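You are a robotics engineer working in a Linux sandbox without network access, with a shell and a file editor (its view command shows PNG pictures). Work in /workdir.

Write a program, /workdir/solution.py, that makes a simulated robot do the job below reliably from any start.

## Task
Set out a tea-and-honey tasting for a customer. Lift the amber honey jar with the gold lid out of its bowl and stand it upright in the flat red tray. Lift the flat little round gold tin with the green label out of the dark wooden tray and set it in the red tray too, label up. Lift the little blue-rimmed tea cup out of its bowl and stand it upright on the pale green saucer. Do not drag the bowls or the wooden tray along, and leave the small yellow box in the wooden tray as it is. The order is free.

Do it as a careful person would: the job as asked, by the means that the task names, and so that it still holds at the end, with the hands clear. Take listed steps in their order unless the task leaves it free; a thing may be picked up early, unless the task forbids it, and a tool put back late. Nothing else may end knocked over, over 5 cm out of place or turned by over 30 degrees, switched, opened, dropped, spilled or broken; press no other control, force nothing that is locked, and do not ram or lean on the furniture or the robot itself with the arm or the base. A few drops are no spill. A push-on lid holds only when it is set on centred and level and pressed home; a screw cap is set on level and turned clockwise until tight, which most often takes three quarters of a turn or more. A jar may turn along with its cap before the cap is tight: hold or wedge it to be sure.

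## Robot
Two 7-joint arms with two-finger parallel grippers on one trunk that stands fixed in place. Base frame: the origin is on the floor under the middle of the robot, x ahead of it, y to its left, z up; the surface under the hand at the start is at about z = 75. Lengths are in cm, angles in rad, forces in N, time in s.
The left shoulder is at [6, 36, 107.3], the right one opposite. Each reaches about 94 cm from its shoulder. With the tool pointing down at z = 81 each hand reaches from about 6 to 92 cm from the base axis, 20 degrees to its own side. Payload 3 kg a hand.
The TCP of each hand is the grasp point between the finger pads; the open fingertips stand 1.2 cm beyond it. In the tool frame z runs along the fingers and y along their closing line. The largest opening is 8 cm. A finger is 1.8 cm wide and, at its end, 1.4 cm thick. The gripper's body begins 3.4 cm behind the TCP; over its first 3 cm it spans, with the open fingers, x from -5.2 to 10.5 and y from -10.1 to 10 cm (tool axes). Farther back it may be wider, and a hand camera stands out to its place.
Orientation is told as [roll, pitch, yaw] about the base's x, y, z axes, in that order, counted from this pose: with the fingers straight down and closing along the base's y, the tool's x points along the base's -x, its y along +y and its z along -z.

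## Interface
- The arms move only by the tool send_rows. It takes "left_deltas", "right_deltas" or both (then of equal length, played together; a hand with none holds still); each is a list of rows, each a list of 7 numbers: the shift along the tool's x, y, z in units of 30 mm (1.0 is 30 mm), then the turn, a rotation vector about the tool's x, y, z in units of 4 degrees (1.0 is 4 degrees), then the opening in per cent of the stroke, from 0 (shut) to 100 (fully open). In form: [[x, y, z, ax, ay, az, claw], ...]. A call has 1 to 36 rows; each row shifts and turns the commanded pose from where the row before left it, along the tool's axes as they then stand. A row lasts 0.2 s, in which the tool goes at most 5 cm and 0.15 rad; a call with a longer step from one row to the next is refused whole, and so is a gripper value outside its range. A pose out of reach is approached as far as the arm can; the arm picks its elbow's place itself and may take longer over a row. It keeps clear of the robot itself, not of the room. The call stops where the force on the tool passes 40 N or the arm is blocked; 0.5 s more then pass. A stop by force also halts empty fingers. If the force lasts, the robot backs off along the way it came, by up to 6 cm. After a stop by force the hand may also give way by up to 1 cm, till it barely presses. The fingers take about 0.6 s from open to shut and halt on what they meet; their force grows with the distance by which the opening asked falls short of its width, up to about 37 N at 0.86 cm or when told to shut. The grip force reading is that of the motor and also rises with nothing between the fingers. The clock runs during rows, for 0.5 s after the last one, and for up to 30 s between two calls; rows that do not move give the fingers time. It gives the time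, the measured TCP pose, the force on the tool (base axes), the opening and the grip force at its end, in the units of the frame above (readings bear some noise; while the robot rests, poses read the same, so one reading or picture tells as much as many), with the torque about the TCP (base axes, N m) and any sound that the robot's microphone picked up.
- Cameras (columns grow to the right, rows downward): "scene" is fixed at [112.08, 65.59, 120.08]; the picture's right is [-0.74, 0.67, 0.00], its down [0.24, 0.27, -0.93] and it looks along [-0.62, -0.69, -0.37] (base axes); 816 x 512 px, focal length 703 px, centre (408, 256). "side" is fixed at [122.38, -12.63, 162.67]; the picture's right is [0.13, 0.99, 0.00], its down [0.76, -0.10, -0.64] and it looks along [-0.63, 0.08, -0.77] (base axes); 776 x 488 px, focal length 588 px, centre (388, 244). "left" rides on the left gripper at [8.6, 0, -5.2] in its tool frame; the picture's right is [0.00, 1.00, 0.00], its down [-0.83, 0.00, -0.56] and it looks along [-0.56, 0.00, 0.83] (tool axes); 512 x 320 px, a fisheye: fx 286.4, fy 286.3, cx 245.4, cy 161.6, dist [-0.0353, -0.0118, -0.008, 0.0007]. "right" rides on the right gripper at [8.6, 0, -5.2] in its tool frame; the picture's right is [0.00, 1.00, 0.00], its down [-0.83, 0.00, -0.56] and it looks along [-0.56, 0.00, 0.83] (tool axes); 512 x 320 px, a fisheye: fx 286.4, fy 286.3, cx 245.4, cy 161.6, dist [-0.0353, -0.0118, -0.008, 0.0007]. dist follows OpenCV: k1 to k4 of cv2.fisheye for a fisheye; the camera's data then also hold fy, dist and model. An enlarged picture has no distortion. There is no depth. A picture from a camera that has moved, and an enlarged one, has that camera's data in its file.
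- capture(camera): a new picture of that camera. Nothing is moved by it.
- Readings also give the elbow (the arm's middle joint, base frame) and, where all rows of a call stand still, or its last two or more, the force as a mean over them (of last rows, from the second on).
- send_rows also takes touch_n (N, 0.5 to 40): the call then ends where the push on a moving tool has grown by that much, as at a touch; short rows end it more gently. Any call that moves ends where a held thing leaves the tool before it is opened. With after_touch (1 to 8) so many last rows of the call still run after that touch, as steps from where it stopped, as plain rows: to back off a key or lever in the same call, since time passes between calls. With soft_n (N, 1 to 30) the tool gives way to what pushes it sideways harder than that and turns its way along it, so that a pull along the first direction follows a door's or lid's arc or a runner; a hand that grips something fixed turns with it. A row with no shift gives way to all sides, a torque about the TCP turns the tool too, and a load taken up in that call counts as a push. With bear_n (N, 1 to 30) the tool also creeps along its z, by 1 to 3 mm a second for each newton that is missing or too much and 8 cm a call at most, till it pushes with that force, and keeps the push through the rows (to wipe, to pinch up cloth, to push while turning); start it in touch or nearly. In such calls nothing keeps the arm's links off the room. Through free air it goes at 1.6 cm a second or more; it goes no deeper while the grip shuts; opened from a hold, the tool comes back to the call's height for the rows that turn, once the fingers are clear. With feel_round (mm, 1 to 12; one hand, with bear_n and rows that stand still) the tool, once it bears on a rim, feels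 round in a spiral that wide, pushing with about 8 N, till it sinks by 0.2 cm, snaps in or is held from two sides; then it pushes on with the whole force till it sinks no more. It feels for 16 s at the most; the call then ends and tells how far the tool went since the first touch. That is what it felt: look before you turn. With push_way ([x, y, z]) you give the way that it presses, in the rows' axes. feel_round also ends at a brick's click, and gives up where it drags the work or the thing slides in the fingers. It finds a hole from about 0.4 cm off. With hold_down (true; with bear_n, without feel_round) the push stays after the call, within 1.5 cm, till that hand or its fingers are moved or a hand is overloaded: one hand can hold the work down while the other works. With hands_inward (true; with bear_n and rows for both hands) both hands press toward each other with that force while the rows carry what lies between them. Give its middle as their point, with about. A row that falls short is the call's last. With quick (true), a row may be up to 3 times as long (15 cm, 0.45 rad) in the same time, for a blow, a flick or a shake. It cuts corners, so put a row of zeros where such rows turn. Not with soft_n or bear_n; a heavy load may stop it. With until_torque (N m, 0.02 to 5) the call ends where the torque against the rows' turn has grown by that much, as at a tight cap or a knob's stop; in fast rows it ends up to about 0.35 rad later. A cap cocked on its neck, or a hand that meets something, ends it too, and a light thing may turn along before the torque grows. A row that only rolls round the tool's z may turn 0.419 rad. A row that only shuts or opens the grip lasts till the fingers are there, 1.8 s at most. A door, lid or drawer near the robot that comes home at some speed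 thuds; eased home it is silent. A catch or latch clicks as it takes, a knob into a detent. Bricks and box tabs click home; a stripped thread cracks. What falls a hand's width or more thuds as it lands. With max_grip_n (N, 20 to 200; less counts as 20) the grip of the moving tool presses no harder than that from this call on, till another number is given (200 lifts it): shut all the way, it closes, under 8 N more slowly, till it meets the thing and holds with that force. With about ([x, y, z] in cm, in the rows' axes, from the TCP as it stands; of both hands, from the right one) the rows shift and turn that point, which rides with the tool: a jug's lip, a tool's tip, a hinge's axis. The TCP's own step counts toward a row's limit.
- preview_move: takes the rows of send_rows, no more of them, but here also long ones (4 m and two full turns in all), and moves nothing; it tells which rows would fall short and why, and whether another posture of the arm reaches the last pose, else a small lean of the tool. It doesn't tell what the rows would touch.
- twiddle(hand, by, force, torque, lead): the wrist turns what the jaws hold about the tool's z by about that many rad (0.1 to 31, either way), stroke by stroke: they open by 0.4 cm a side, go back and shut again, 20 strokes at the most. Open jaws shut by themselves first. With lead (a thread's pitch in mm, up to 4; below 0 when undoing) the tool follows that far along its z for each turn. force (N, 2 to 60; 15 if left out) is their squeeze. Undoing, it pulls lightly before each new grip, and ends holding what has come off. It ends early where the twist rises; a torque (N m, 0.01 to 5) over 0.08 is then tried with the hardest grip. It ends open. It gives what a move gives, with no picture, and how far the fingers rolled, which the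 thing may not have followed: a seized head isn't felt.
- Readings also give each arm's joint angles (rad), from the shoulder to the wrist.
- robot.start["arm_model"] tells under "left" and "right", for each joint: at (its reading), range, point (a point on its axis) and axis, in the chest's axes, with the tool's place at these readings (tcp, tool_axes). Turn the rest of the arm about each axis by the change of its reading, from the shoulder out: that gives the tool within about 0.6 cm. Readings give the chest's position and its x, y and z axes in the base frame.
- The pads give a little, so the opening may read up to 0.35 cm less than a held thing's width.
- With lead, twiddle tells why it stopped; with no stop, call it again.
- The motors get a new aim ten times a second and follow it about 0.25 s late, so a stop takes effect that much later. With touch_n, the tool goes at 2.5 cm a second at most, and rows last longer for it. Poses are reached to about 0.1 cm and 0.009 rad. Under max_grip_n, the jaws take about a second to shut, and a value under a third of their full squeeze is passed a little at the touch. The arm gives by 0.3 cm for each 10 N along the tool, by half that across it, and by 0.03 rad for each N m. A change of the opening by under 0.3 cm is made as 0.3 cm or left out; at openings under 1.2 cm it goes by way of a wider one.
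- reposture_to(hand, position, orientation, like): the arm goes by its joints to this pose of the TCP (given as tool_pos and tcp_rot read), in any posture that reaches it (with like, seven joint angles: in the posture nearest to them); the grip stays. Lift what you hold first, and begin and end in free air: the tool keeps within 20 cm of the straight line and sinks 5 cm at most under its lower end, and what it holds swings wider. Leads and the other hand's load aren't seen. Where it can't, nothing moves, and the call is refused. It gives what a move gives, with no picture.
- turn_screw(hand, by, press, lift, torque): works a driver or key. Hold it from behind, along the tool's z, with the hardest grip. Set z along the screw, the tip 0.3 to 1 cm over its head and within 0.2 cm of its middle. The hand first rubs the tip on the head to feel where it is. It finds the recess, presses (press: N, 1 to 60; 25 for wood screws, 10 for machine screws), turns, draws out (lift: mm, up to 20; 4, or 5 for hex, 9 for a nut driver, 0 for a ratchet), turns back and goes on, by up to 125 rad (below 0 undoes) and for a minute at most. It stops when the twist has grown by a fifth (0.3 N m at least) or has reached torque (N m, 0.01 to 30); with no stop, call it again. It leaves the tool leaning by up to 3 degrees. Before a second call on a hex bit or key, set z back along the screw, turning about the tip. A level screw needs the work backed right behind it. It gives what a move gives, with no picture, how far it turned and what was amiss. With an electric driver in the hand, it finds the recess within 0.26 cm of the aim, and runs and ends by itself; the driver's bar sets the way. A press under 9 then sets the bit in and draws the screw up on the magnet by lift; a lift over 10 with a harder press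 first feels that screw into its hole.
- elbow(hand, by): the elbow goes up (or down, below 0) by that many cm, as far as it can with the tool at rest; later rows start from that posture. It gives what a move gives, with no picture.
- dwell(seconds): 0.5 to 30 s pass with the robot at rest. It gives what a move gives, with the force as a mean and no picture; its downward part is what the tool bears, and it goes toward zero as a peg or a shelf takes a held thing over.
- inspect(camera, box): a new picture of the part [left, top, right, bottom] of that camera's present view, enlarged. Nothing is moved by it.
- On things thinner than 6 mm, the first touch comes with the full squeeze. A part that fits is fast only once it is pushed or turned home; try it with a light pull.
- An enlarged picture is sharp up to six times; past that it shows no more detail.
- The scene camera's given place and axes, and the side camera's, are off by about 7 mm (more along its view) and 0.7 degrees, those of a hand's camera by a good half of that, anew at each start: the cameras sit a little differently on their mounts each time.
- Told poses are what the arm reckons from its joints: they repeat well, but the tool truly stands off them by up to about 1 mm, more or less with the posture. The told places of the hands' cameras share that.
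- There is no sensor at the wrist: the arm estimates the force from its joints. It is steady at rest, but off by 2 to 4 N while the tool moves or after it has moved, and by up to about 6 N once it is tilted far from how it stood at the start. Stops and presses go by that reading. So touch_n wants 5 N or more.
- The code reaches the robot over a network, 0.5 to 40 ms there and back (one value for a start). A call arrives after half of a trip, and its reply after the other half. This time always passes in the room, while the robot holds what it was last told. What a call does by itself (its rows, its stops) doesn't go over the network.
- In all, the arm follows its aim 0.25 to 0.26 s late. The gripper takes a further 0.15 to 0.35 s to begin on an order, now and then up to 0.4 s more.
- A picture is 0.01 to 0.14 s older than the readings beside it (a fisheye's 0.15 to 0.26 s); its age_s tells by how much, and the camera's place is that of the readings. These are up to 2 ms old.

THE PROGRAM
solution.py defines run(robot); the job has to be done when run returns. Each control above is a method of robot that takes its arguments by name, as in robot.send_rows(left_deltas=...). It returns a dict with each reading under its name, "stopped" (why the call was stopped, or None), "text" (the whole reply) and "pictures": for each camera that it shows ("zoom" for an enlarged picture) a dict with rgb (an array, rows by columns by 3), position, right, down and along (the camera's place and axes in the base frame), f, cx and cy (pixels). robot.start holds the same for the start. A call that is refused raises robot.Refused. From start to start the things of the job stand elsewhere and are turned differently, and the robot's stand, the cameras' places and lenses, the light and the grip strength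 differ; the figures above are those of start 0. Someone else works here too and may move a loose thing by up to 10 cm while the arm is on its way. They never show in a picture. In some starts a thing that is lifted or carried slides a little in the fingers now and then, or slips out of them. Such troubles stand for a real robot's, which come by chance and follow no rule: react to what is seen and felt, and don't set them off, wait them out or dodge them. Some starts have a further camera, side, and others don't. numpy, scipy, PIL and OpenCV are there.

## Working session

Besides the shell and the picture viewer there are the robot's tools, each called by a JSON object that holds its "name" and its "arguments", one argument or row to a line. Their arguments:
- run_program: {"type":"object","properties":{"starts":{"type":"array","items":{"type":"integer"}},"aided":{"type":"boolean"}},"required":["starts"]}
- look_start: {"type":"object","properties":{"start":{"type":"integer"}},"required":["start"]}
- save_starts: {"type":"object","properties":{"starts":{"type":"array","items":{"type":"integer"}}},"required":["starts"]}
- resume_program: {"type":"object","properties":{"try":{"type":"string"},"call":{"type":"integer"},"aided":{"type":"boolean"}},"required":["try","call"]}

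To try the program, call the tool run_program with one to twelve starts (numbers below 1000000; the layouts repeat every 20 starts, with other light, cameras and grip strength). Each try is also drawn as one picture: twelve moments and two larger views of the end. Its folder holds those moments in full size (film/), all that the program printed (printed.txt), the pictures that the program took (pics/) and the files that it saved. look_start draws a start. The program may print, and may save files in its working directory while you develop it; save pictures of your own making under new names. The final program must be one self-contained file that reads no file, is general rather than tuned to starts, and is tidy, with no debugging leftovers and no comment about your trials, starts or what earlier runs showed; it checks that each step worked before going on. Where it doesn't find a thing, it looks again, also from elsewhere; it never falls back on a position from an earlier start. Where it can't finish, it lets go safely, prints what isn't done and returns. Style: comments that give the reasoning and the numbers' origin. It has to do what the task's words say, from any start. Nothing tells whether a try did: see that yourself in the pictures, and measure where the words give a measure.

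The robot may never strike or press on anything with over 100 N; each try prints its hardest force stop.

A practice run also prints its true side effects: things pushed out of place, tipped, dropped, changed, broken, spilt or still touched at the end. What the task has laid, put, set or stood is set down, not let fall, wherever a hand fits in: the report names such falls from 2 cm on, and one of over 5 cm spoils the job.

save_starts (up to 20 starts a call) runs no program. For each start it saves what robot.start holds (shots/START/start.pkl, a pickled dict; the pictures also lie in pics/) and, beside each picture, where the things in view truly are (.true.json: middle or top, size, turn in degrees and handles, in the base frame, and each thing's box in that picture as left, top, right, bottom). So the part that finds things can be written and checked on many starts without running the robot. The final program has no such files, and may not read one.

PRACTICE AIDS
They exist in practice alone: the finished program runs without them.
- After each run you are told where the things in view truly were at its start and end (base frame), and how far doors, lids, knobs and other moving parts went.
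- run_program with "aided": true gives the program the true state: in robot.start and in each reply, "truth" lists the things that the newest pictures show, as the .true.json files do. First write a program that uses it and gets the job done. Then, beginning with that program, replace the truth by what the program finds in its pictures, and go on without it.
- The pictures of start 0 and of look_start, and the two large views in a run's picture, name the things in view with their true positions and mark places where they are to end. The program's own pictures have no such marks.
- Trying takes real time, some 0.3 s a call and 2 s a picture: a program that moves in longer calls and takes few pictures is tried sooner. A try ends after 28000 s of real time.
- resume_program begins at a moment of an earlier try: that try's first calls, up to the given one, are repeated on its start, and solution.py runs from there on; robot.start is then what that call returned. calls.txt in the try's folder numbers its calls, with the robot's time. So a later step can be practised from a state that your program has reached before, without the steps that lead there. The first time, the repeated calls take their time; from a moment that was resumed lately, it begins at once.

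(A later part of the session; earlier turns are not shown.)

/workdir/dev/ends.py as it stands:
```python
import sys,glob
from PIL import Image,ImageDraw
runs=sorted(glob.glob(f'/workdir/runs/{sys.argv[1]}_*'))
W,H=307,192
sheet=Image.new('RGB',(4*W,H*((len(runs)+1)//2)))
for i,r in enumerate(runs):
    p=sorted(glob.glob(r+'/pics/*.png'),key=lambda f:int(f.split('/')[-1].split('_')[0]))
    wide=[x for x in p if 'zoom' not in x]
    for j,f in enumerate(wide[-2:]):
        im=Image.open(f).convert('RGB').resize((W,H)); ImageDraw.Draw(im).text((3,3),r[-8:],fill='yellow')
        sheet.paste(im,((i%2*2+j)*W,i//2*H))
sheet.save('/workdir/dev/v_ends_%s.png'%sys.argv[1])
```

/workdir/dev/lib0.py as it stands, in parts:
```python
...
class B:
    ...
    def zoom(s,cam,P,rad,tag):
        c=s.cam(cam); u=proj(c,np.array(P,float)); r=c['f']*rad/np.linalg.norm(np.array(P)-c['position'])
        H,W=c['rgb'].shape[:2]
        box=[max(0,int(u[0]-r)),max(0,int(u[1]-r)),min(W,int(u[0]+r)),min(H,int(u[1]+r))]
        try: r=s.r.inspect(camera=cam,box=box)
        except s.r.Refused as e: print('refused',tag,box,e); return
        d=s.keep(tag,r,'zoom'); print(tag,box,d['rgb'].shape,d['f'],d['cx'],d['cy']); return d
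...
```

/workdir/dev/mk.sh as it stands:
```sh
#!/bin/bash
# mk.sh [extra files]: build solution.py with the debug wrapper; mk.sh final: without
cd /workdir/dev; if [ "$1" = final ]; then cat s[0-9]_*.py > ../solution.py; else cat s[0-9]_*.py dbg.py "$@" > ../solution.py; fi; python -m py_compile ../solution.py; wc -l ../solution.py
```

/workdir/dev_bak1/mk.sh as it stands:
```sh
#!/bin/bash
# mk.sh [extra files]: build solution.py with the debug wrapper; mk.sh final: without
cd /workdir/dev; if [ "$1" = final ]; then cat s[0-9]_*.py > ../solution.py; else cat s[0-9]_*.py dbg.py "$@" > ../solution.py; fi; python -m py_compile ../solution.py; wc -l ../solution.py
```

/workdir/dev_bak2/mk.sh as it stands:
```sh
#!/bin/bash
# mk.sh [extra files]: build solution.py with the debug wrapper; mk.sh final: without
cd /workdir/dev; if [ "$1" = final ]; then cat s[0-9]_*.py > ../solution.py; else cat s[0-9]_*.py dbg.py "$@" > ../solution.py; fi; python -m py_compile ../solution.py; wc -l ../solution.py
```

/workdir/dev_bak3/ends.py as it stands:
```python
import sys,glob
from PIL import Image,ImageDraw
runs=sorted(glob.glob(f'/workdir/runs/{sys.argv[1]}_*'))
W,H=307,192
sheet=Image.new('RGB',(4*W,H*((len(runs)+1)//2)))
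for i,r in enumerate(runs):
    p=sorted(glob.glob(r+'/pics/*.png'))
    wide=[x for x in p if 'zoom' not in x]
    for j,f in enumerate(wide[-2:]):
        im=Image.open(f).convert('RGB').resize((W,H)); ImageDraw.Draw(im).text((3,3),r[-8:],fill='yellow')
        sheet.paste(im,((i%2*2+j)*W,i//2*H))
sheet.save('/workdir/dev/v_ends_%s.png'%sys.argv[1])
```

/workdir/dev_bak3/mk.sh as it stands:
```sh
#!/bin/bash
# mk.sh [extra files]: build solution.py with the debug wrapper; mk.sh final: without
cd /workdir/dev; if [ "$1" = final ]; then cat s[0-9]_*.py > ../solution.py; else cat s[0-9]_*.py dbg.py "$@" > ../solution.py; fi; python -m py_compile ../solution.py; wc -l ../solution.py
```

{"name": "resume_program", "arguments": {
  "try": "046_start27181",
  "call": 82,
  "aided": true
}}

```text
start 27181: the program ran to its end; ended at 144 s after 10 calls; force stops 0; side effects: farm honey tipped; farm honey is still touched; picture: runs/063_start27181/film.png
truly, at the start (base frame, cm): honey jar middle [74.0, 39.3, 81.6], turned -90.0 degrees; void card tray bed top [74.0, 0.0, 75.4], turned -90.0 degrees; sample tea tin middle [70.0, 22.3, 76.9], turned -90.0 degrees; tea cup middle [71.0, -20.7, 77.8], turned -90.0 degrees; saucer middle [70.6, -54.7, 75.6], turned -80.0 degrees; tea sample box middle [77.3, 22.3, 77.6], turned -90.0 degrees; tea bowl middle [71.0, -20.7, 77.9], turned -90.0 degrees; void card tray middle [74.0, 0.0, 75.6], turned -90.0 degrees
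truly, at the end (base frame, cm): honey jar middle [72.7, 4.9, 88.5], turned -159.0 degrees; void card tray bed top [73.8, -0.8, 75.4], turned -87.0 degrees; sample tea tin middle [74.2, -3.6, 76.9], turned -109.0 degrees; tea cup middle [71.0, -20.7, 77.8], turned -90.0 degrees; saucer middle [70.6, -54.7, 75.6], turned -80.0 degrees; tea sample box middle [77.3, 22.3, 77.6], turned -90.0 degrees; void card tray middle [73.8, -0.8, 75.6], turned -87.0 degrees; tea carton middle [93.0, -6.0, 77.5], turned -97.0 degrees; tea bowl middle [71.0, -20.7, 77.9], turned -90.0 degrees; tin tray middle [74.0, 22.3, 76.5], turned -90.0 degrees; open gift box front flap middle [96.2, 17.0, 91.2], turned to 100.0 degrees (shut 0.0, open 170.0); tea carton middle [105.0, -6.0, 77.5], turned -94.0 degrees; open gift box middle [103.0, 17.0, 81.5], turned -90.0 degrees; bamboo tea scoop middle [100.0, -23.0, 76.0], turned -90.0 degrees; open gift box rear flap middle [109.8, 17.0, 91.2], turned to 100.0 degrees (shut 0.0, open 170.0); tea bowl middle [74.0, 39.3, 77.9], turned -90.0 degrees
truly, parts that move: open gift box front flap turns from 0 (shut) to 170 (open) degrees: 100 at the start, 100 to 100 on the way, 100 at the end; open gift box rear flap turns from 0 (shut) to 170 (open) degrees: 100 at the start, 100 to 100 on the way, 100 at the end
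-90 1.9 0.6 6.55 [(83, 6.38), (83, 6.38)]
```

{"name": "resume_program", "arguments": {
  "try": "046_start27181",
  "call": 82,
  "aided": true
}}

```text
start 27181: the program crashed; ended at 140 s after 6 calls; force stops 0; side effects: farm honey tipped; picture: runs/064_start27181/film.png
truly, at the start (base frame, cm): honey jar middle [74.0, 39.3, 81.6], turned -90.0 degrees; void card tray bed top [74.0, 0.0, 75.4], turned -90.0 degrees; sample tea tin middle [70.0, 22.3, 76.9], turned -90.0 degrees; tea cup middle [71.0, -20.7, 77.8], turned -90.0 degrees; saucer middle [70.6, -54.7, 75.6], turned -80.0 degrees; tea sample box middle [77.3, 22.3, 77.6], turned -90.0 degrees; tea bowl middle [71.0, -20.7, 77.9], turned -90.0 degrees; void card tray middle [74.0, 0.0, 75.6], turned -90.0 degrees
truly, at the end (base frame, cm): honey jar middle [72.8, 4.8, 78.9], turned -166.0 degrees; void card tray bed top [73.8, -0.7, 75.4], turned -87.0 degrees; sample tea tin middle [74.2, -3.6, 76.9], turned -109.0 degrees; tea cup middle [71.0, -20.7, 77.8], turned -90.0 degrees; saucer middle [70.6, -54.7, 75.6], turned -80.0 degrees; tea sample box middle [77.3, 22.3, 77.6], turned -90.0 degrees; tin tray middle [74.0, 22.3, 76.5], turned -90.0 degrees; void card tray middle [73.8, -0.7, 75.6], turned -87.0 degrees; open gift box front flap middle [96.2, 17.0, 91.2], turned to 100.0 degrees (shut 0.0, open 170.0); tea bowl middle [74.0, 39.3, 77.9], turned -90.0 degrees; tea carton middle [93.0, -6.0, 77.5], turned -97.0 degrees; open gift box middle [103.0, 17.0, 81.5], turned -90.0 degrees; tea box sleeve middle [92.0, 40.0, 75.1], turned -92.0 degrees; tea bowl middle [71.0, -20.7, 77.9], turned -90.0 degrees; open gift box rear flap middle [109.8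, 17.0, 91.2], turned to 100.0 degrees (shut 0.0, open 170.0); tea box sleeve middle [99.5, 39.6, 75.1], turned -92.0 degrees
truly, parts that move: open gift box front flap turns from 0 (shut) to 170 (open) degrees: 100 at the start, 100 to 100 on the way, 100 at the end; open gift box rear flap turns from 0 (shut) to 170 (open) degrees: 100 at the start, 100 to 100 on the way, 100 at the end
Traceback (most recent call last):
  File "solution.py", line 1385, in run
    arm.travel(tcp + 5 * UP, turn); arm.move([(tcp, turn)], step=.6); arm.set_opening(0); w = arm.width
    ~~~~~~~~~~^^^^^^^^^^^^^^^^^^^^
  File "solution.py", line 650, in travel
    raise Setback(f"the {self.side} hand did not get to {np.round(tcp, 1)}")
<run_path>.Setback: the left hand did not get to [73.7  1.3 84.1]
```

```bash
cd /workdir; mkdir -p dev_bak5; cp dev/s[0-9]_*.py dev_bak5/; cp dev_bak4/*.py dev/; dev/mk.sh final; cmp solution.py dev/final_036.py && echo restored
```

```text
1357 ../solution.py
restored
```

{"name": "run_program", "arguments": {
  "starts": [41230,58671,70392,83453,92614,106775,219836,347957,468018,581139]
}}

```text
start 41230: the program ran to its end; ended at 268 s after 180 calls; force stops 0; side effects: none; picture: runs/065_start41230/film.png
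truly, at the start (base frame, cm): honey jar middle [74.0, 39.3, 81.6], turned -90.0 degrees; void card tray bed top [74.0, 0.0, 75.4], turned -90.0 degrees; sample tea tin middle [70.0, 22.3, 76.9], turned -90.0 degrees; tea cup middle [71.0, -20.7, 77.8], turned -90.0 degrees; saucer middle [69.2, -49.2, 75.6], turned -171.0 degrees; tea sample box middle [77.3, 22.3, 77.6], turned -90.0 degrees; tea bowl middle [71.0, -20.7, 77.9], turned -90.0 degrees; tin tray middle [74.0, 22.3, 76.5], turned -90.0 degrees; void card tray middle [74.0, 0.0, 75.6], turned -90.0 degrees; tea bowl middle [74.0, 39.3, 77.9], turned -90.0 degrees
truly, at the end (base frame, cm): honey jar middle [74.4, 5.5, 80.1], turned -121.0 degrees; void card tray bed top [74.0, 0.0, 75.4], turned -90.0 degrees; sample tea tin middle [74.6, -2.8, 76.9], turned -111.0 degrees; tea cup middle [69.2, -48.8, 78.3], turned -113.0 degrees; saucer middle [69.2, -49.2, 75.6], turned -171.0 degrees; tea sample box middle [77.3, 22.3, 77.6], turned -90.0 degrees; tea bowl middle [74.0, 39.4, 77.9], turned -90.0 degrees
truly, parts that move: open gift box front flap turns from 0 (shut) to 170 (open) degrees: 100 at the start, 100 to 100 on the way, 100 at the end; open gift box rear flap turns from 0 (shut) to 170 (open) degrees: 100 at the start, 100 to 100 on the way, 100 at the end; air conditioner remote minus key slides from 0 (shut) to 2 (open) mm: -0 at the start, -0 to -0 on the way, -0 at the end; air conditioner remote plus key slides from 0 (shut) to 2 (open) mm: -0 at the start, -0 to -0 on the way, -0 at the end; tea scale tare key slides from 0 (shut) to 2 (open) mm: -0 at the start, -0 to -0 on the way, -0 at the end; air conditioner remote power key slides from 0 (shut) to 2 (open) mm: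 -0 at the start, -0 to -0 on the way, -0 at the end

start 58671: the program ran to its end; ended at 245 s after 168 calls; force stops 0; side effects: none; picture: runs/065_start58671/film.png
truly, at the start (base frame, cm): honey jar middle [74.0, 34.3, 81.6], turned -90.0 degrees; void card tray bed top [74.0, -5.0, 75.4], turned -90.0 degrees; sample tea tin middle [70.0, 17.3, 76.9], turned -90.0 degrees; tea cup middle [71.0, -25.7, 77.8], turned -90.0 degrees; saucer middle [72.2, -50.4, 75.6], turned -45.0 degrees; tea sample box middle [77.3, 17.3, 77.6], turned -90.0 degrees; tea bowl middle [71.0, -25.7, 77.9], turned -90.0 degrees; tin tray middle [74.0, 17.3, 76.5], turned -90.0 degrees; tea bowl middle [74.0, 34.3, 77.9], turned -90.0 degrees; void card tray middle [74.0, -5.0, 75.6], turned -90.0 degrees
truly, at the end (base frame, cm): honey jar middle [74.4, 0.2, 80.1], turned -124.0 degrees; void card tray bed top [74.0, -5.0, 75.4], turned -90.0 degrees; sample tea tin middle [74.1, -8.1, 76.9], turned -111.0 degrees; tea cup middle [72.1, -50.3, 78.3], turned -109.0 degrees; saucer middle [72.2, -50.4, 75.6], turned -45.0 degrees; tea sample box middle [77.3, 17.3, 77.6], turned -90.0 degrees; tea bowl middle [74.0, 34.4, 77.9], turned -90.0 degrees; tea bowl middle [71.0, -25.7, 77.9], turned -90.0 degrees
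truly, parts that move: open gift box front flap turns from 0 (shut) to 170 (open) degrees: 100 at the start, 100 to 100 on the way, 100 at the end; open gift box rear flap turns from 0 (shut) to 170 (open) degrees: 100 at the start, 100 to 100 on the way, 100 at the end; air conditioner remote minus key slides from 0 (shut) to 2 (open) mm: -0 at the start, -0 to -0 on the way, -0 at the end; tea scale tare key slides from 0 (shut) to 2 (open) mm: -0 at the start, -0 to -0 on the way, -0 at the end; air conditioner remote plus key slides from 0 (shut) to 2 (open) mm: -0 at the start, -0 to -0 on the way, -0 at the end; air conditioner remote power key slides from 0 (shut) to 2 (open) mm: -0 at the start, -0 to -0 on the way, -0 at the end

start 70392: the program ran to its end; ended at 231 s after 152 calls; force stops 0; side effects: none; picture: runs/065_start70392/film.png
truly, at the start (base frame, cm): honey jar middle [74.0, 34.3, 81.6], turned -90.0 degrees; void card tray bed top [74.0, -5.0, 75.4], turned -90.0 degrees; sample tea tin middle [70.0, 17.3, 76.9], turned -90.0 degrees; tea cup middle [71.0, -25.7, 77.8], turned -90.0 degrees; saucer middle [71.4, -60.3, 75.6], turned -74.0 degrees; tea sample box middle [77.3, 17.3, 77.6], turned -90.0 degrees; tea bowl middle [71.0, -25.7, 77.9], turned -90.0 degrees; tin tray middle [74.0, 17.3, 76.5], turned -90.0 degrees; void card tray middle [74.0, -5.0, 75.6], turned -90.0 degrees; tea bowl middle [74.0, 34.3, 77.9], turned -90.0 degrees; weighing bowl middle [95.0, -41.0, 77.6], turned -90.0 degrees; open gift box front flap middle [96.2, 12.0, 91.2], turned to 100.0 degrees (shut 0.0, open 170.0); tea carton middle [93.0, -11.0, 77.5], turned -97.0 degrees
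truly, at the end (base frame, cm): honey jar middle [74.4, -0.1, 80.1], turned -121.0 degrees; void card tray bed top [74.0, -5.0, 75.4], turned -90.0 degrees; sample tea tin middle [74.3, -8.2, 76.9], turned -111.0 degrees; tea cup middle [71.5, -60.2, 78.3], turned -116.0 degrees; saucer middle [71.4, -60.3, 75.6], turned -74.0 degrees; tea sample box middle [77.3, 17.3, 77.6], turned -90.0 degrees; tea bowl middle [74.0, 34.4, 77.9], turned -90.0 degrees; tea bowl middle [71.0, -25.7, 77.9], turned -90.0 degrees
truly, parts that move: open gift box front flap turns from 0 (shut) to 170 (open) degrees: 100 at the start, 100 to 100 on the way, 100 at the end; open gift box rear flap turns from 0 (shut) to 170 (open) degrees: 100 at the start, 100 to 100 on the way, 100 at the end; air conditioner remote minus key slides from 0 (shut) to 2 (open) mm: -0 at the start, -0 to -0 on the way, -0 at the end; tea scale tare key slides from 0 (shut) to 2 (open) mm: -0 at the start, -0 to -0 on the way, -0 at the end; air conditioner remote plus key slides from 0 (shut) to 2 (open) mm: -0 at the start, -0 to -0 on the way, -0 at the end; air conditioner remote power key slides from 0 (shut) to 2 (open) mm: -0 at the start, -0 to -0 on the way, -0 at the end

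start 83453: the program ran to its end; ended at 265 s after 185 calls; force stops 0; side effects: none; picture: runs/065_start83453/film.png
truly, at the start (base frame, cm): honey jar middle [74.0, 29.3, 81.6], turned -90.0 degrees; void card tray bed top [74.0, -10.0, 75.4], turned -90.0 degrees; sample tea tin middle [70.0, 12.3, 76.9], turned -90.0 degrees; tea cup middle [71.0, -30.7, 77.8], turned -90.0 degrees; saucer middle [74.5, -59.4, 75.6], turned 35.0 degrees; tea sample box middle [77.3, 12.3, 77.6], turned -90.0 degrees; tea bowl middle [74.0, 29.3, 77.9], turned -90.0 degrees; tea bowl middle [71.0, -30.7, 77.9], turned -90.0 degrees; tin tray middle [74.0, 12.3, 76.5], turned -90.0 degrees; open gift box front flap middle [96.2, 7.0, 91.2], turned to 100.0 degrees (shut 0.0, open 170.0); void card tray middle [74.0, -10.0, 75.6], turned -90.0 degrees; tea box sleeve middle [92.0, 30.0, 75.1], turned -92.0 degrees
truly, at the end (base frame, cm): honey jar middle [74.3, -4.9, 80.1], turned -119.0 degrees; void card tray bed top [74.0, -10.0, 75.4], turned -90.0 degrees; sample tea tin middle [74.2, -13.1, 76.9], turned -111.0 degrees; tea cup middle [74.6, -59.5, 78.3], turned -110.0 degrees; saucer middle [74.5, -59.4, 75.6], turned 35.0 degrees; tea sample box middle [77.3, 12.3, 77.6], turned -90.0 degrees; tea bowl middle [71.0, -30.7, 77.9], turned -90.0 degrees; tea bowl middle [74.0, 29.3, 77.9], turned -90.0 degrees
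truly, parts that move: open gift box front flap turns from 0 (shut) to 170 (open) degrees: 100 at the start, 100 to 100 on the way, 100 at the end; open gift box rear flap turns from 0 (shut) to 170 (open) degrees: 100 at the start, 100 to 100 on the way, 100 at the end; tea scale tare key slides from 0 (shut) to 2 (open) mm: -0 at the start, -0 to -0 on the way, -0 at the end; air conditioner remote minus key slides from 0 (shut) to 2 (open) mm: -0 at the start, -0 to -0 on the way, -0 at the end; air conditioner remote plus key slides from 0 (shut) to 2 (open) mm: -0 at the start, -0 to -0 on the way, -0 at the end; air conditioner remote power key slides from 0 (shut) to 2 (open) mm: -0 at the start, -0 to -0 on the way, -0 at the end
Looking again, as the tea tin does not show where it was.

start 92614: the program ran to its end; ended at 230 s after 159 calls; force stops 0; side effects: none; picture: runs/065_start92614/film.png
truly, at the start (base frame, cm): honey jar middle [74.0, 39.3, 81.6], turned -90.0 degrees; void card tray bed top [74.0, 0.0, 75.4], turned -90.0 degrees; sample tea tin middle [70.0, 22.3, 76.9], turned -90.0 degrees; tea cup middle [71.0, -20.7, 77.8], turned -90.0 degrees; saucer middle [76.4, -56.7, 75.6], turned -72.0 degrees; tea sample box middle [77.3, 22.3, 77.6], turned -90.0 degrees; tea bowl middle [71.0, -20.7, 77.9], turned -90.0 degrees; void card tray middle [74.0, 0.0, 75.6], turned -90.0 degrees; weighing bowl middle [95.0, -36.0, 77.6], turned -90.0 degrees; tea carton middle [93.0, -6.0, 77.5], turned -97.0 degrees
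truly, at the end (base frame, cm): honey jar middle [74.2, 5.2, 80.1], turned -121.0 degrees; void card tray bed top [74.0, 0.0, 75.4], turned -90.0 degrees; sample tea tin middle [74.2, -3.0, 76.9], turned -111.0 degrees; tea cup middle [69.7, -62.6, 78.3], turned -124.0 degrees; saucer middle [69.4, -62.9, 75.6], turned -70.0 degrees; tea sample box middle [77.3, 22.3, 77.6], turned -90.0 degrees; tea bowl middle [74.0, 39.4, 77.9], turned -90.0 degrees
truly, parts that move: open gift box front flap turns from 0 (shut) to 170 (open) degrees: 100 at the start, 100 to 100 on the way, 100 at the end; open gift box rear flap turns from 0 (shut) to 170 (open) degrees: 100 at the start, 100 to 100 on the way, 100 at the end; air conditioner remote minus key slides from 0 (shut) to 2 (open) mm: -0 at the start, -0 to -0 on the way, -0 at the end; air conditioner remote plus key slides from 0 (shut) to 2 (open) mm: -0 at the start, -0 to -0 on the way, -0 at the end; tea scale tare key slides from 0 (shut) to 2 (open) mm: -0 at the start, -0 to -0 on the way, -0 at the end; air conditioner remote power key slides from 0 (shut) to 2 (open) mm: -0 at the start, -0 to -0 on the way, -0 at the end

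start 106775: the program ran to its end; ended at 260 s after 185 calls; force stops 0; side effects: none; picture: runs/065_start106775/film.png
truly, at the start (base frame, cm): honey jar middle [74.0, 34.3, 81.6], turned -90.0 degrees; void card tray bed top [74.0, -5.0, 75.4], turned -90.0 degrees; sample tea tin middle [70.0, 17.3, 76.9], turned -90.0 degrees; tea cup middle [71.0, -25.7, 77.8], turned -90.0 degrees; saucer middle [73.0, -56.9, 75.6], turned 28.0 degrees; tea sample box middle [77.3, 17.3, 77.6], turned -90.0 degrees; tin tray middle [74.0, 17.3, 76.5], turned -90.0 degrees; tea bowl middle [71.0, -25.7, 77.9], turned -90.0 degrees; void card tray middle [74.0, -5.0, 75.6], turned -90.0 degrees; tea bowl middle [74.0, 34.3, 77.9], turned -90.0 degrees; open gift box front flap middle [96.2, 12.0, 91.2], turned to 100.0 degrees (shut 0.0, open 170.0)
truly, at the end (base frame, cm): honey jar middle [74.0, 0.1, 80.1], turned -125.0 degrees; void card tray bed top [74.0, -5.0, 75.4], turned -90.0 degrees; sample tea tin middle [74.1, -8.2, 76.9], turned -110.0 degrees; tea cup middle [72.9, -56.7, 78.3], turned -114.0 degrees; saucer middle [73.0, -56.9, 75.6], turned 28.0 degrees; tea sample box middle [77.3, 17.3, 77.6], turned -90.0 degrees; tea bowl middle [74.0, 34.4, 77.9], turned -90.0 degrees; tea bowl middle [71.0, -25.7, 77.9], turned -90.0 degrees
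truly, parts that move: open gift box front flap turns from 0 (shut) to 170 (open) degrees: 100 at the start, 100 to 100 on the way, 100 at the end; open gift box rear flap turns from 0 (shut) to 170 (open) degrees: 100 at the start, 100 to 100 on the way, 100 at the end; air conditioner remote minus key slides from 0 (shut) to 2 (open) mm: -0 at the start, -0 to -0 on the way, -0 at the end; tea scale tare key slides from 0 (shut) to 2 (open) mm: -0 at the start, -0 to -0 on the way, -0 at the end; air conditioner remote plus key slides from 0 (shut) to 2 (open) mm: -0 at the start, -0 to -0 on the way, -0 at the end; air conditioner remote power key slides from 0 (shut) to 2 (open) mm: -0 at the start, -0 to -0 on the way, -0 at the end
Looking again, as the tea tin does not show where it was.

start 219836: the program ran to its end; ended at 263 s after 185 calls; force stops 0; side effects: none; picture: runs/065_start219836/film.png
truly, at the start (base frame, cm): honey jar middle [74.0, 34.4, 81.6], turned -90.0 degrees; void card tray bed top [74.0, -5.0, 75.4], turned -90.0 degrees; sample tea tin middle [70.0, 17.3, 76.9], turned -90.0 degrees; tea cup middle [71.0, -25.6, 77.8], turned -90.0 degrees; saucer middle [75.4, -60.6, 75.6], turned -31.0 degrees; tea sample box middle [77.3, 17.3, 77.6], turned -90.0 degrees; tea bowl middle [71.0, -25.6, 77.9], turned -90.0 degrees; tin tray middle [74.0, 17.3, 76.5], turned -90.0 degrees; open gift box front flap middle [96.2, 12.0, 91.2], turned to 100.0 degrees (shut 0.0, open 170.0); tea bowl middle [74.0, 34.4, 77.9], turned -90.0 degrees; void card tray middle [74.0, -5.0, 75.6], turned -90.0 degrees
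truly, at the end (base frame, cm): honey jar middle [74.2, 0.1, 80.1], turned -121.0 degrees; void card tray bed top [74.0, -5.0, 75.4], turned -90.0 degrees; sample tea tin middle [73.6, -7.7, 76.9], turned -112.0 degrees; tea cup middle [75.6, -60.4, 78.3], turned -116.0 degrees; saucer middle [75.4, -60.6, 75.6], turned -31.0 degrees; tea sample box middle [77.3, 17.4, 77.6], turned -90.0 degrees; tea bowl middle [74.0, 34.4, 77.9], turned -90.0 degrees; tea bowl middle [71.0, -25.6, 77.9], turned -90.0 degrees
truly, parts that move: open gift box front flap turns from 0 (shut) to 170 (open) degrees: 100 at the start, 100 to 100 on the way, 100 at the end; open gift box rear flap turns from 0 (shut) to 170 (open) degrees: 100 at the start, 100 to 100 on the way, 100 at the end; air conditioner remote minus key slides from 0 (shut) to 2 (open) mm: -0 at the start, -0 to -0 on the way, -0 at the end; tea scale tare key slides from 0 (shut) to 2 (open) mm: -0 at the start, -0 to -0 on the way, -0 at the end; air conditioner remote plus key slides from 0 (shut) to 2 (open) mm: -0 at the start, -0 to -0 on the way, -0 at the end; air conditioner remote power key slides from 0 (shut) to 2 (open) mm: -0 at the start, -0 to -0 on the way, -0 at the end
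Looking again, as the tea tin does not show where it was.

start 347957: the program ran to its end; ended at 217 s after 150 calls; force stops 0; side effects: none; picture: runs/065_start347957/film.png
truly, at the start (base frame, cm): honey jar middle [74.0, 34.3, 81.6], turned -90.0 degrees; void card tray bed top [74.0, -5.0, 75.4], turned -90.0 degrees; sample tea tin middle [70.0, 17.3, 76.9], turned -90.0 degrees; tea cup middle [71.0, -25.7, 77.8], turned -90.0 degrees; saucer middle [66.7, -47.8, 75.6], turned -3.0 degrees; tea sample box middle [77.3, 17.3, 77.6], turned -90.0 degrees; tea bowl middle [71.0, -25.7, 77.9], turned -90.0 degrees; void card tray middle [74.0, -5.0, 75.6], turned -90.0 degrees
truly, at the end (base frame, cm): honey jar middle [74.3, 0.4, 80.1], turned -120.0 degrees; void card tray bed top [74.0, -5.0, 75.4], turned -90.0 degrees; sample tea tin middle [74.4, -7.8, 76.9], turned -111.0 degrees; tea cup middle [66.8, -47.9, 78.3], turned -108.0 degrees; saucer middle [66.7, -47.8, 75.6], turned -3.0 degrees; tea sample box middle [77.3, 17.3, 77.6], turned -90.0 degrees; tea bowl middle [74.0, 34.4, 77.9], turned -90.0 degrees; tea bowl middle [71.0, -25.7, 77.9], turned -90.0 degrees
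truly, parts that move: open gift box front flap turns from 0 (shut) to 170 (open) degrees: 100 at the start, 100 to 100 on the way, 100 at the end; open gift box rear flap turns from 0 (shut) to 170 (open) degrees: 100 at the start, 100 to 100 on the way, 100 at the end; air conditioner remote minus key slides from 0 (shut) to 2 (open) mm: -0 at the start, -0 to -0 on the way, -0 at the end; tea scale tare key slides from 0 (shut) to 2 (open) mm: -0 at the start, -0 to -0 on the way, -0 at the end; air conditioner remote plus key slides from 0 (shut) to 2 (open) mm: -0 at the start, -0 to -0 on the way, -0 at the end; air conditioner remote power key slides from 0 (shut) to 2 (open) mm: -0 at the start, -0 to -0 on the way, -0 at the end

start 468018: the program ran to its end; ended at 273 s after 185 calls; force stops 0; side effects: none; picture: runs/065_start468018/film.png
truly, at the start (base frame, cm): honey jar middle [79.0, 34.3, 81.6], turned -90.0 degrees; void card tray bed top [79.0, -5.0, 75.4], turned -90.0 degrees; sample tea tin middle [75.0, 17.3, 76.9], turned -90.0 degrees; tea cup middle [76.0, -25.7, 77.8], turned -90.0 degrees; saucer middle [74.1, -63.8, 75.6], turned 9.0 degrees; tea sample box middle [82.3, 17.3, 77.6], turned -90.0 degrees; tin tray middle [79.0, 17.3, 76.5], turned -90.0 degrees; tea bowl middle [79.0, 34.3, 77.9], turned -90.0 degrees; void card tray middle [79.0, -5.0, 75.6], turned -90.0 degrees; tea bowl middle [76.0, -25.7, 77.9], turned -90.0 degrees; open gift box front flap middle [101.2, 12.0, 91.2], turned to 100.0 degrees (shut 0.0, open 170.0)
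truly, at the end (base frame, cm): honey jar middle [78.9, 0.4, 80.1], turned -119.0 degrees; void card tray bed top [79.0, -5.0, 75.4], turned -90.0 degrees; sample tea tin middle [79.0, -7.9, 76.9], turned -111.0 degrees; tea cup middle [74.2, -63.6, 78.3], turned -117.0 degrees; saucer middle [74.1, -63.8, 75.6], turned 9.0 degrees; tea sample box middle [82.3, 17.4, 77.6], turned -90.0 degrees; tea bowl middle [79.0, 34.4, 77.9], turned -90.0 degrees
truly, parts that move: open gift box front flap turns from 0 (shut) to 170 (open) degrees: 100 at the start, 100 to 100 on the way, 100 at the end; tea scale tare key slides from 0 (shut) to 2 (open) mm: -0 at the start, -0 to -0 on the way, -0 at the end; open gift box rear flap turns from 0 (shut) to 170 (open) degrees: 100 at the start, 100 to 100 on the way, 100 at the end; air conditioner remote minus key slides from 0 (shut) to 2 (open) mm: -0 at the start, -0 to -0 on the way, -0 at the end; air conditioner remote plus key slides from 0 (shut) to 2 (open) mm: -0 at the start, -0 to -0 on the way, -0 at the end; air conditioner remote power key slides from 0 (shut) to 2 (open) mm: -0 at the start, -0 to -0 on the way, -0 at the end
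Looking again, as the tea tin does not show where it was.

start 581139: the program ran to its end; ended at 226 s after 153 calls; force stops 0; side effects: none; picture: runs/065_start581139/film.png
truly, at the start (base frame, cm): honey jar middle [69.0, 29.4, 81.6], turned -90.0 degrees; void card tray bed top [69.0, -10.0, 75.4], turned -90.0 degrees; sample tea tin middle [65.0, 12.3, 76.9], turned -90.0 degrees; tea cup middle [66.0, -30.6, 77.8], turned -90.0 degrees; saucer middle [75.0, -63.0, 75.6], turned -78.0 degrees; tea sample box middle [72.3, 12.3, 77.6], turned -90.0 degrees; tea bowl middle [66.0, -30.6, 77.9], turned -90.0 degrees; tin tray middle [69.0, 12.3, 76.5], turned -90.0 degrees; tea bowl middle [69.0, 29.4, 77.9], turned -90.0 degrees; open gift box front flap middle [91.2, 7.0, 91.2], turned to 100.0 degrees (shut 0.0, open 170.0); void card tray middle [69.0, -10.0, 75.6], turned -90.0 degrees
truly, at the end (base frame, cm): honey jar middle [69.3, -4.7, 80.1], turned -121.0 degrees; void card tray bed top [69.0, -10.0, 75.4], turned -90.0 degrees; sample tea tin middle [69.4, -13.1, 76.9], turned -110.0 degrees; tea cup middle [75.2, -62.9, 78.3], turned -113.0 degrees; saucer middle [75.0, -63.0, 75.6], turned -77.0 degrees; tea sample box middle [72.3, 12.3, 77.6], turned -90.0 degrees; tea bowl middle [66.0, -30.6, 77.9], turned -90.0 degrees; tea bowl middle [69.0, 29.4, 77.9], turned -90.0 degrees; air conditioner remote minus key middle [87.0, -71.1, 76.8], slid to -0.0 (shut 0.0, open 0.2)
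truly, parts that move: open gift box front flap turns from 0 (shut) to 170 (open) degrees: 100 at the start, 100 to 100 on the way, 100 at the end; open gift box rear flap turns from 0 (shut) to 170 (open) degrees: 100 at the start, 100 to 100 on the way, 100 at the end; tea scale tare key slides from 0 (shut) to 2 (open) mm: -0 at the start, -0 to -0 on the way, -0 at the end; air conditioner remote minus key slides from 0 (shut) to 2 (open) mm: -0 at the start, -0 to -0 on the way, -0 at the end; air conditioner remote plus key slides from 0 (shut) to 2 (open) mm: -0 at the start, -0 to -0 on the way, -0 at the end; air conditioner remote power key slides from 0 (shut) to 2 (open) mm: -0 at the start, -0 to -0 on the way, -0 at the end
```

```bash
cd /workdir; python dev/ends.py 065; python - <<'EOF'
import glob
from PIL import Image,ImageDraw
S=Image.new('RGB',(5*150,5*150))
for i,r in enumerate((83453,106775,219836,468018,41230)):
    p=sorted(glob.glob(f'/workdir/runs/065_start{r}/pics/*zoom.png'),key=lambda f:int(f.split('/')[-1].split('_')[0]))[4:9]
    for j,f in enumerate(p):
        im=Image.open(f).convert('RGB').resize((150,150)); ImageDraw.Draw(im).text((2,2),f'{r} '+f.split('/')[-1][:3],fill='cyan'); S.paste(im,(150*j,150*i))
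S.save('/workdir/dev/v1.png')
EOF
cmp solution.py runs/065_start41230/solution.py && cmp solution.py runs/036_start29988/solution.py && echo "same file as tried"; grep -nE "open\(|pickle|truth|import os" solution.py
```

```text
same file as tried
```

View /workdir/dev/v_ends_065.png

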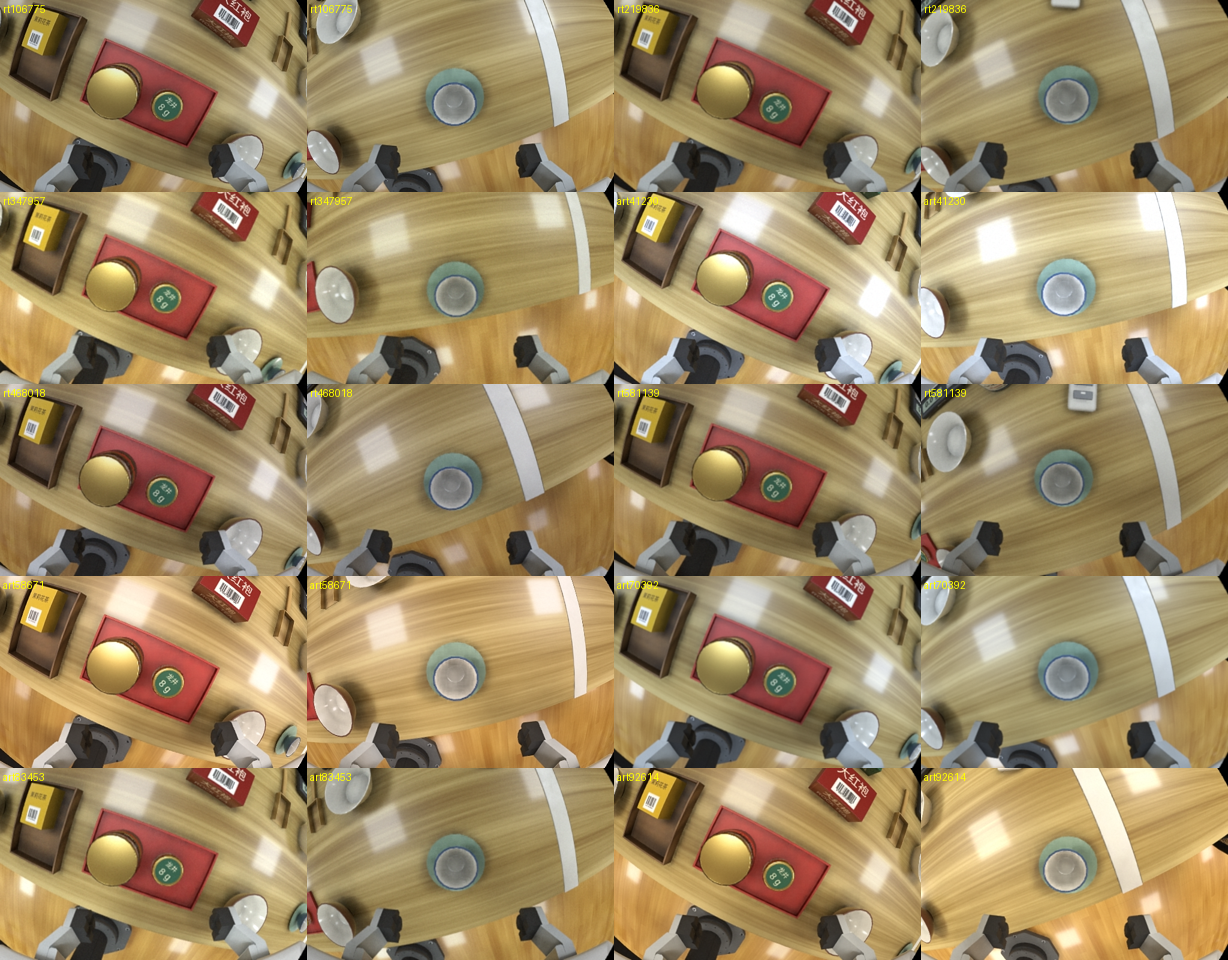

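View /workdir/dev/v1.png

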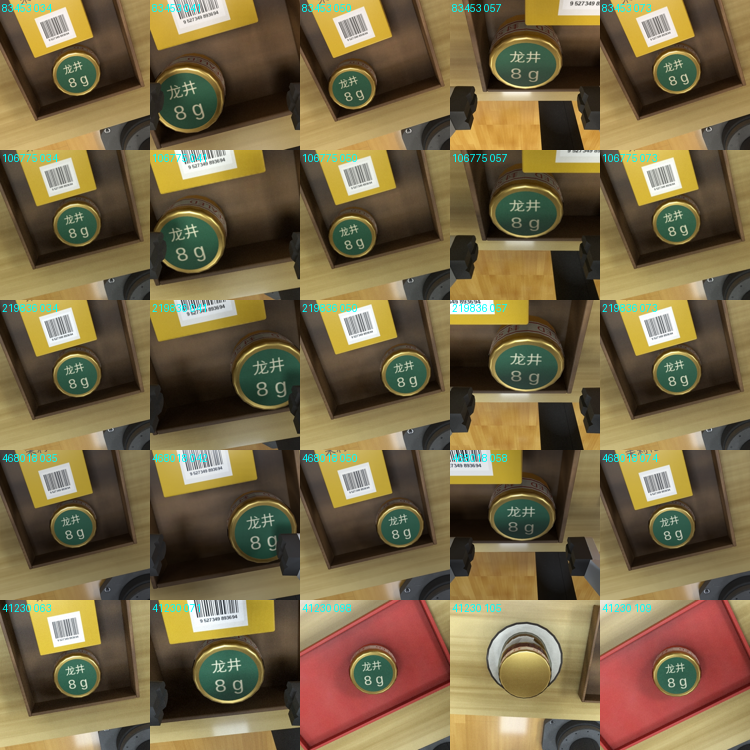

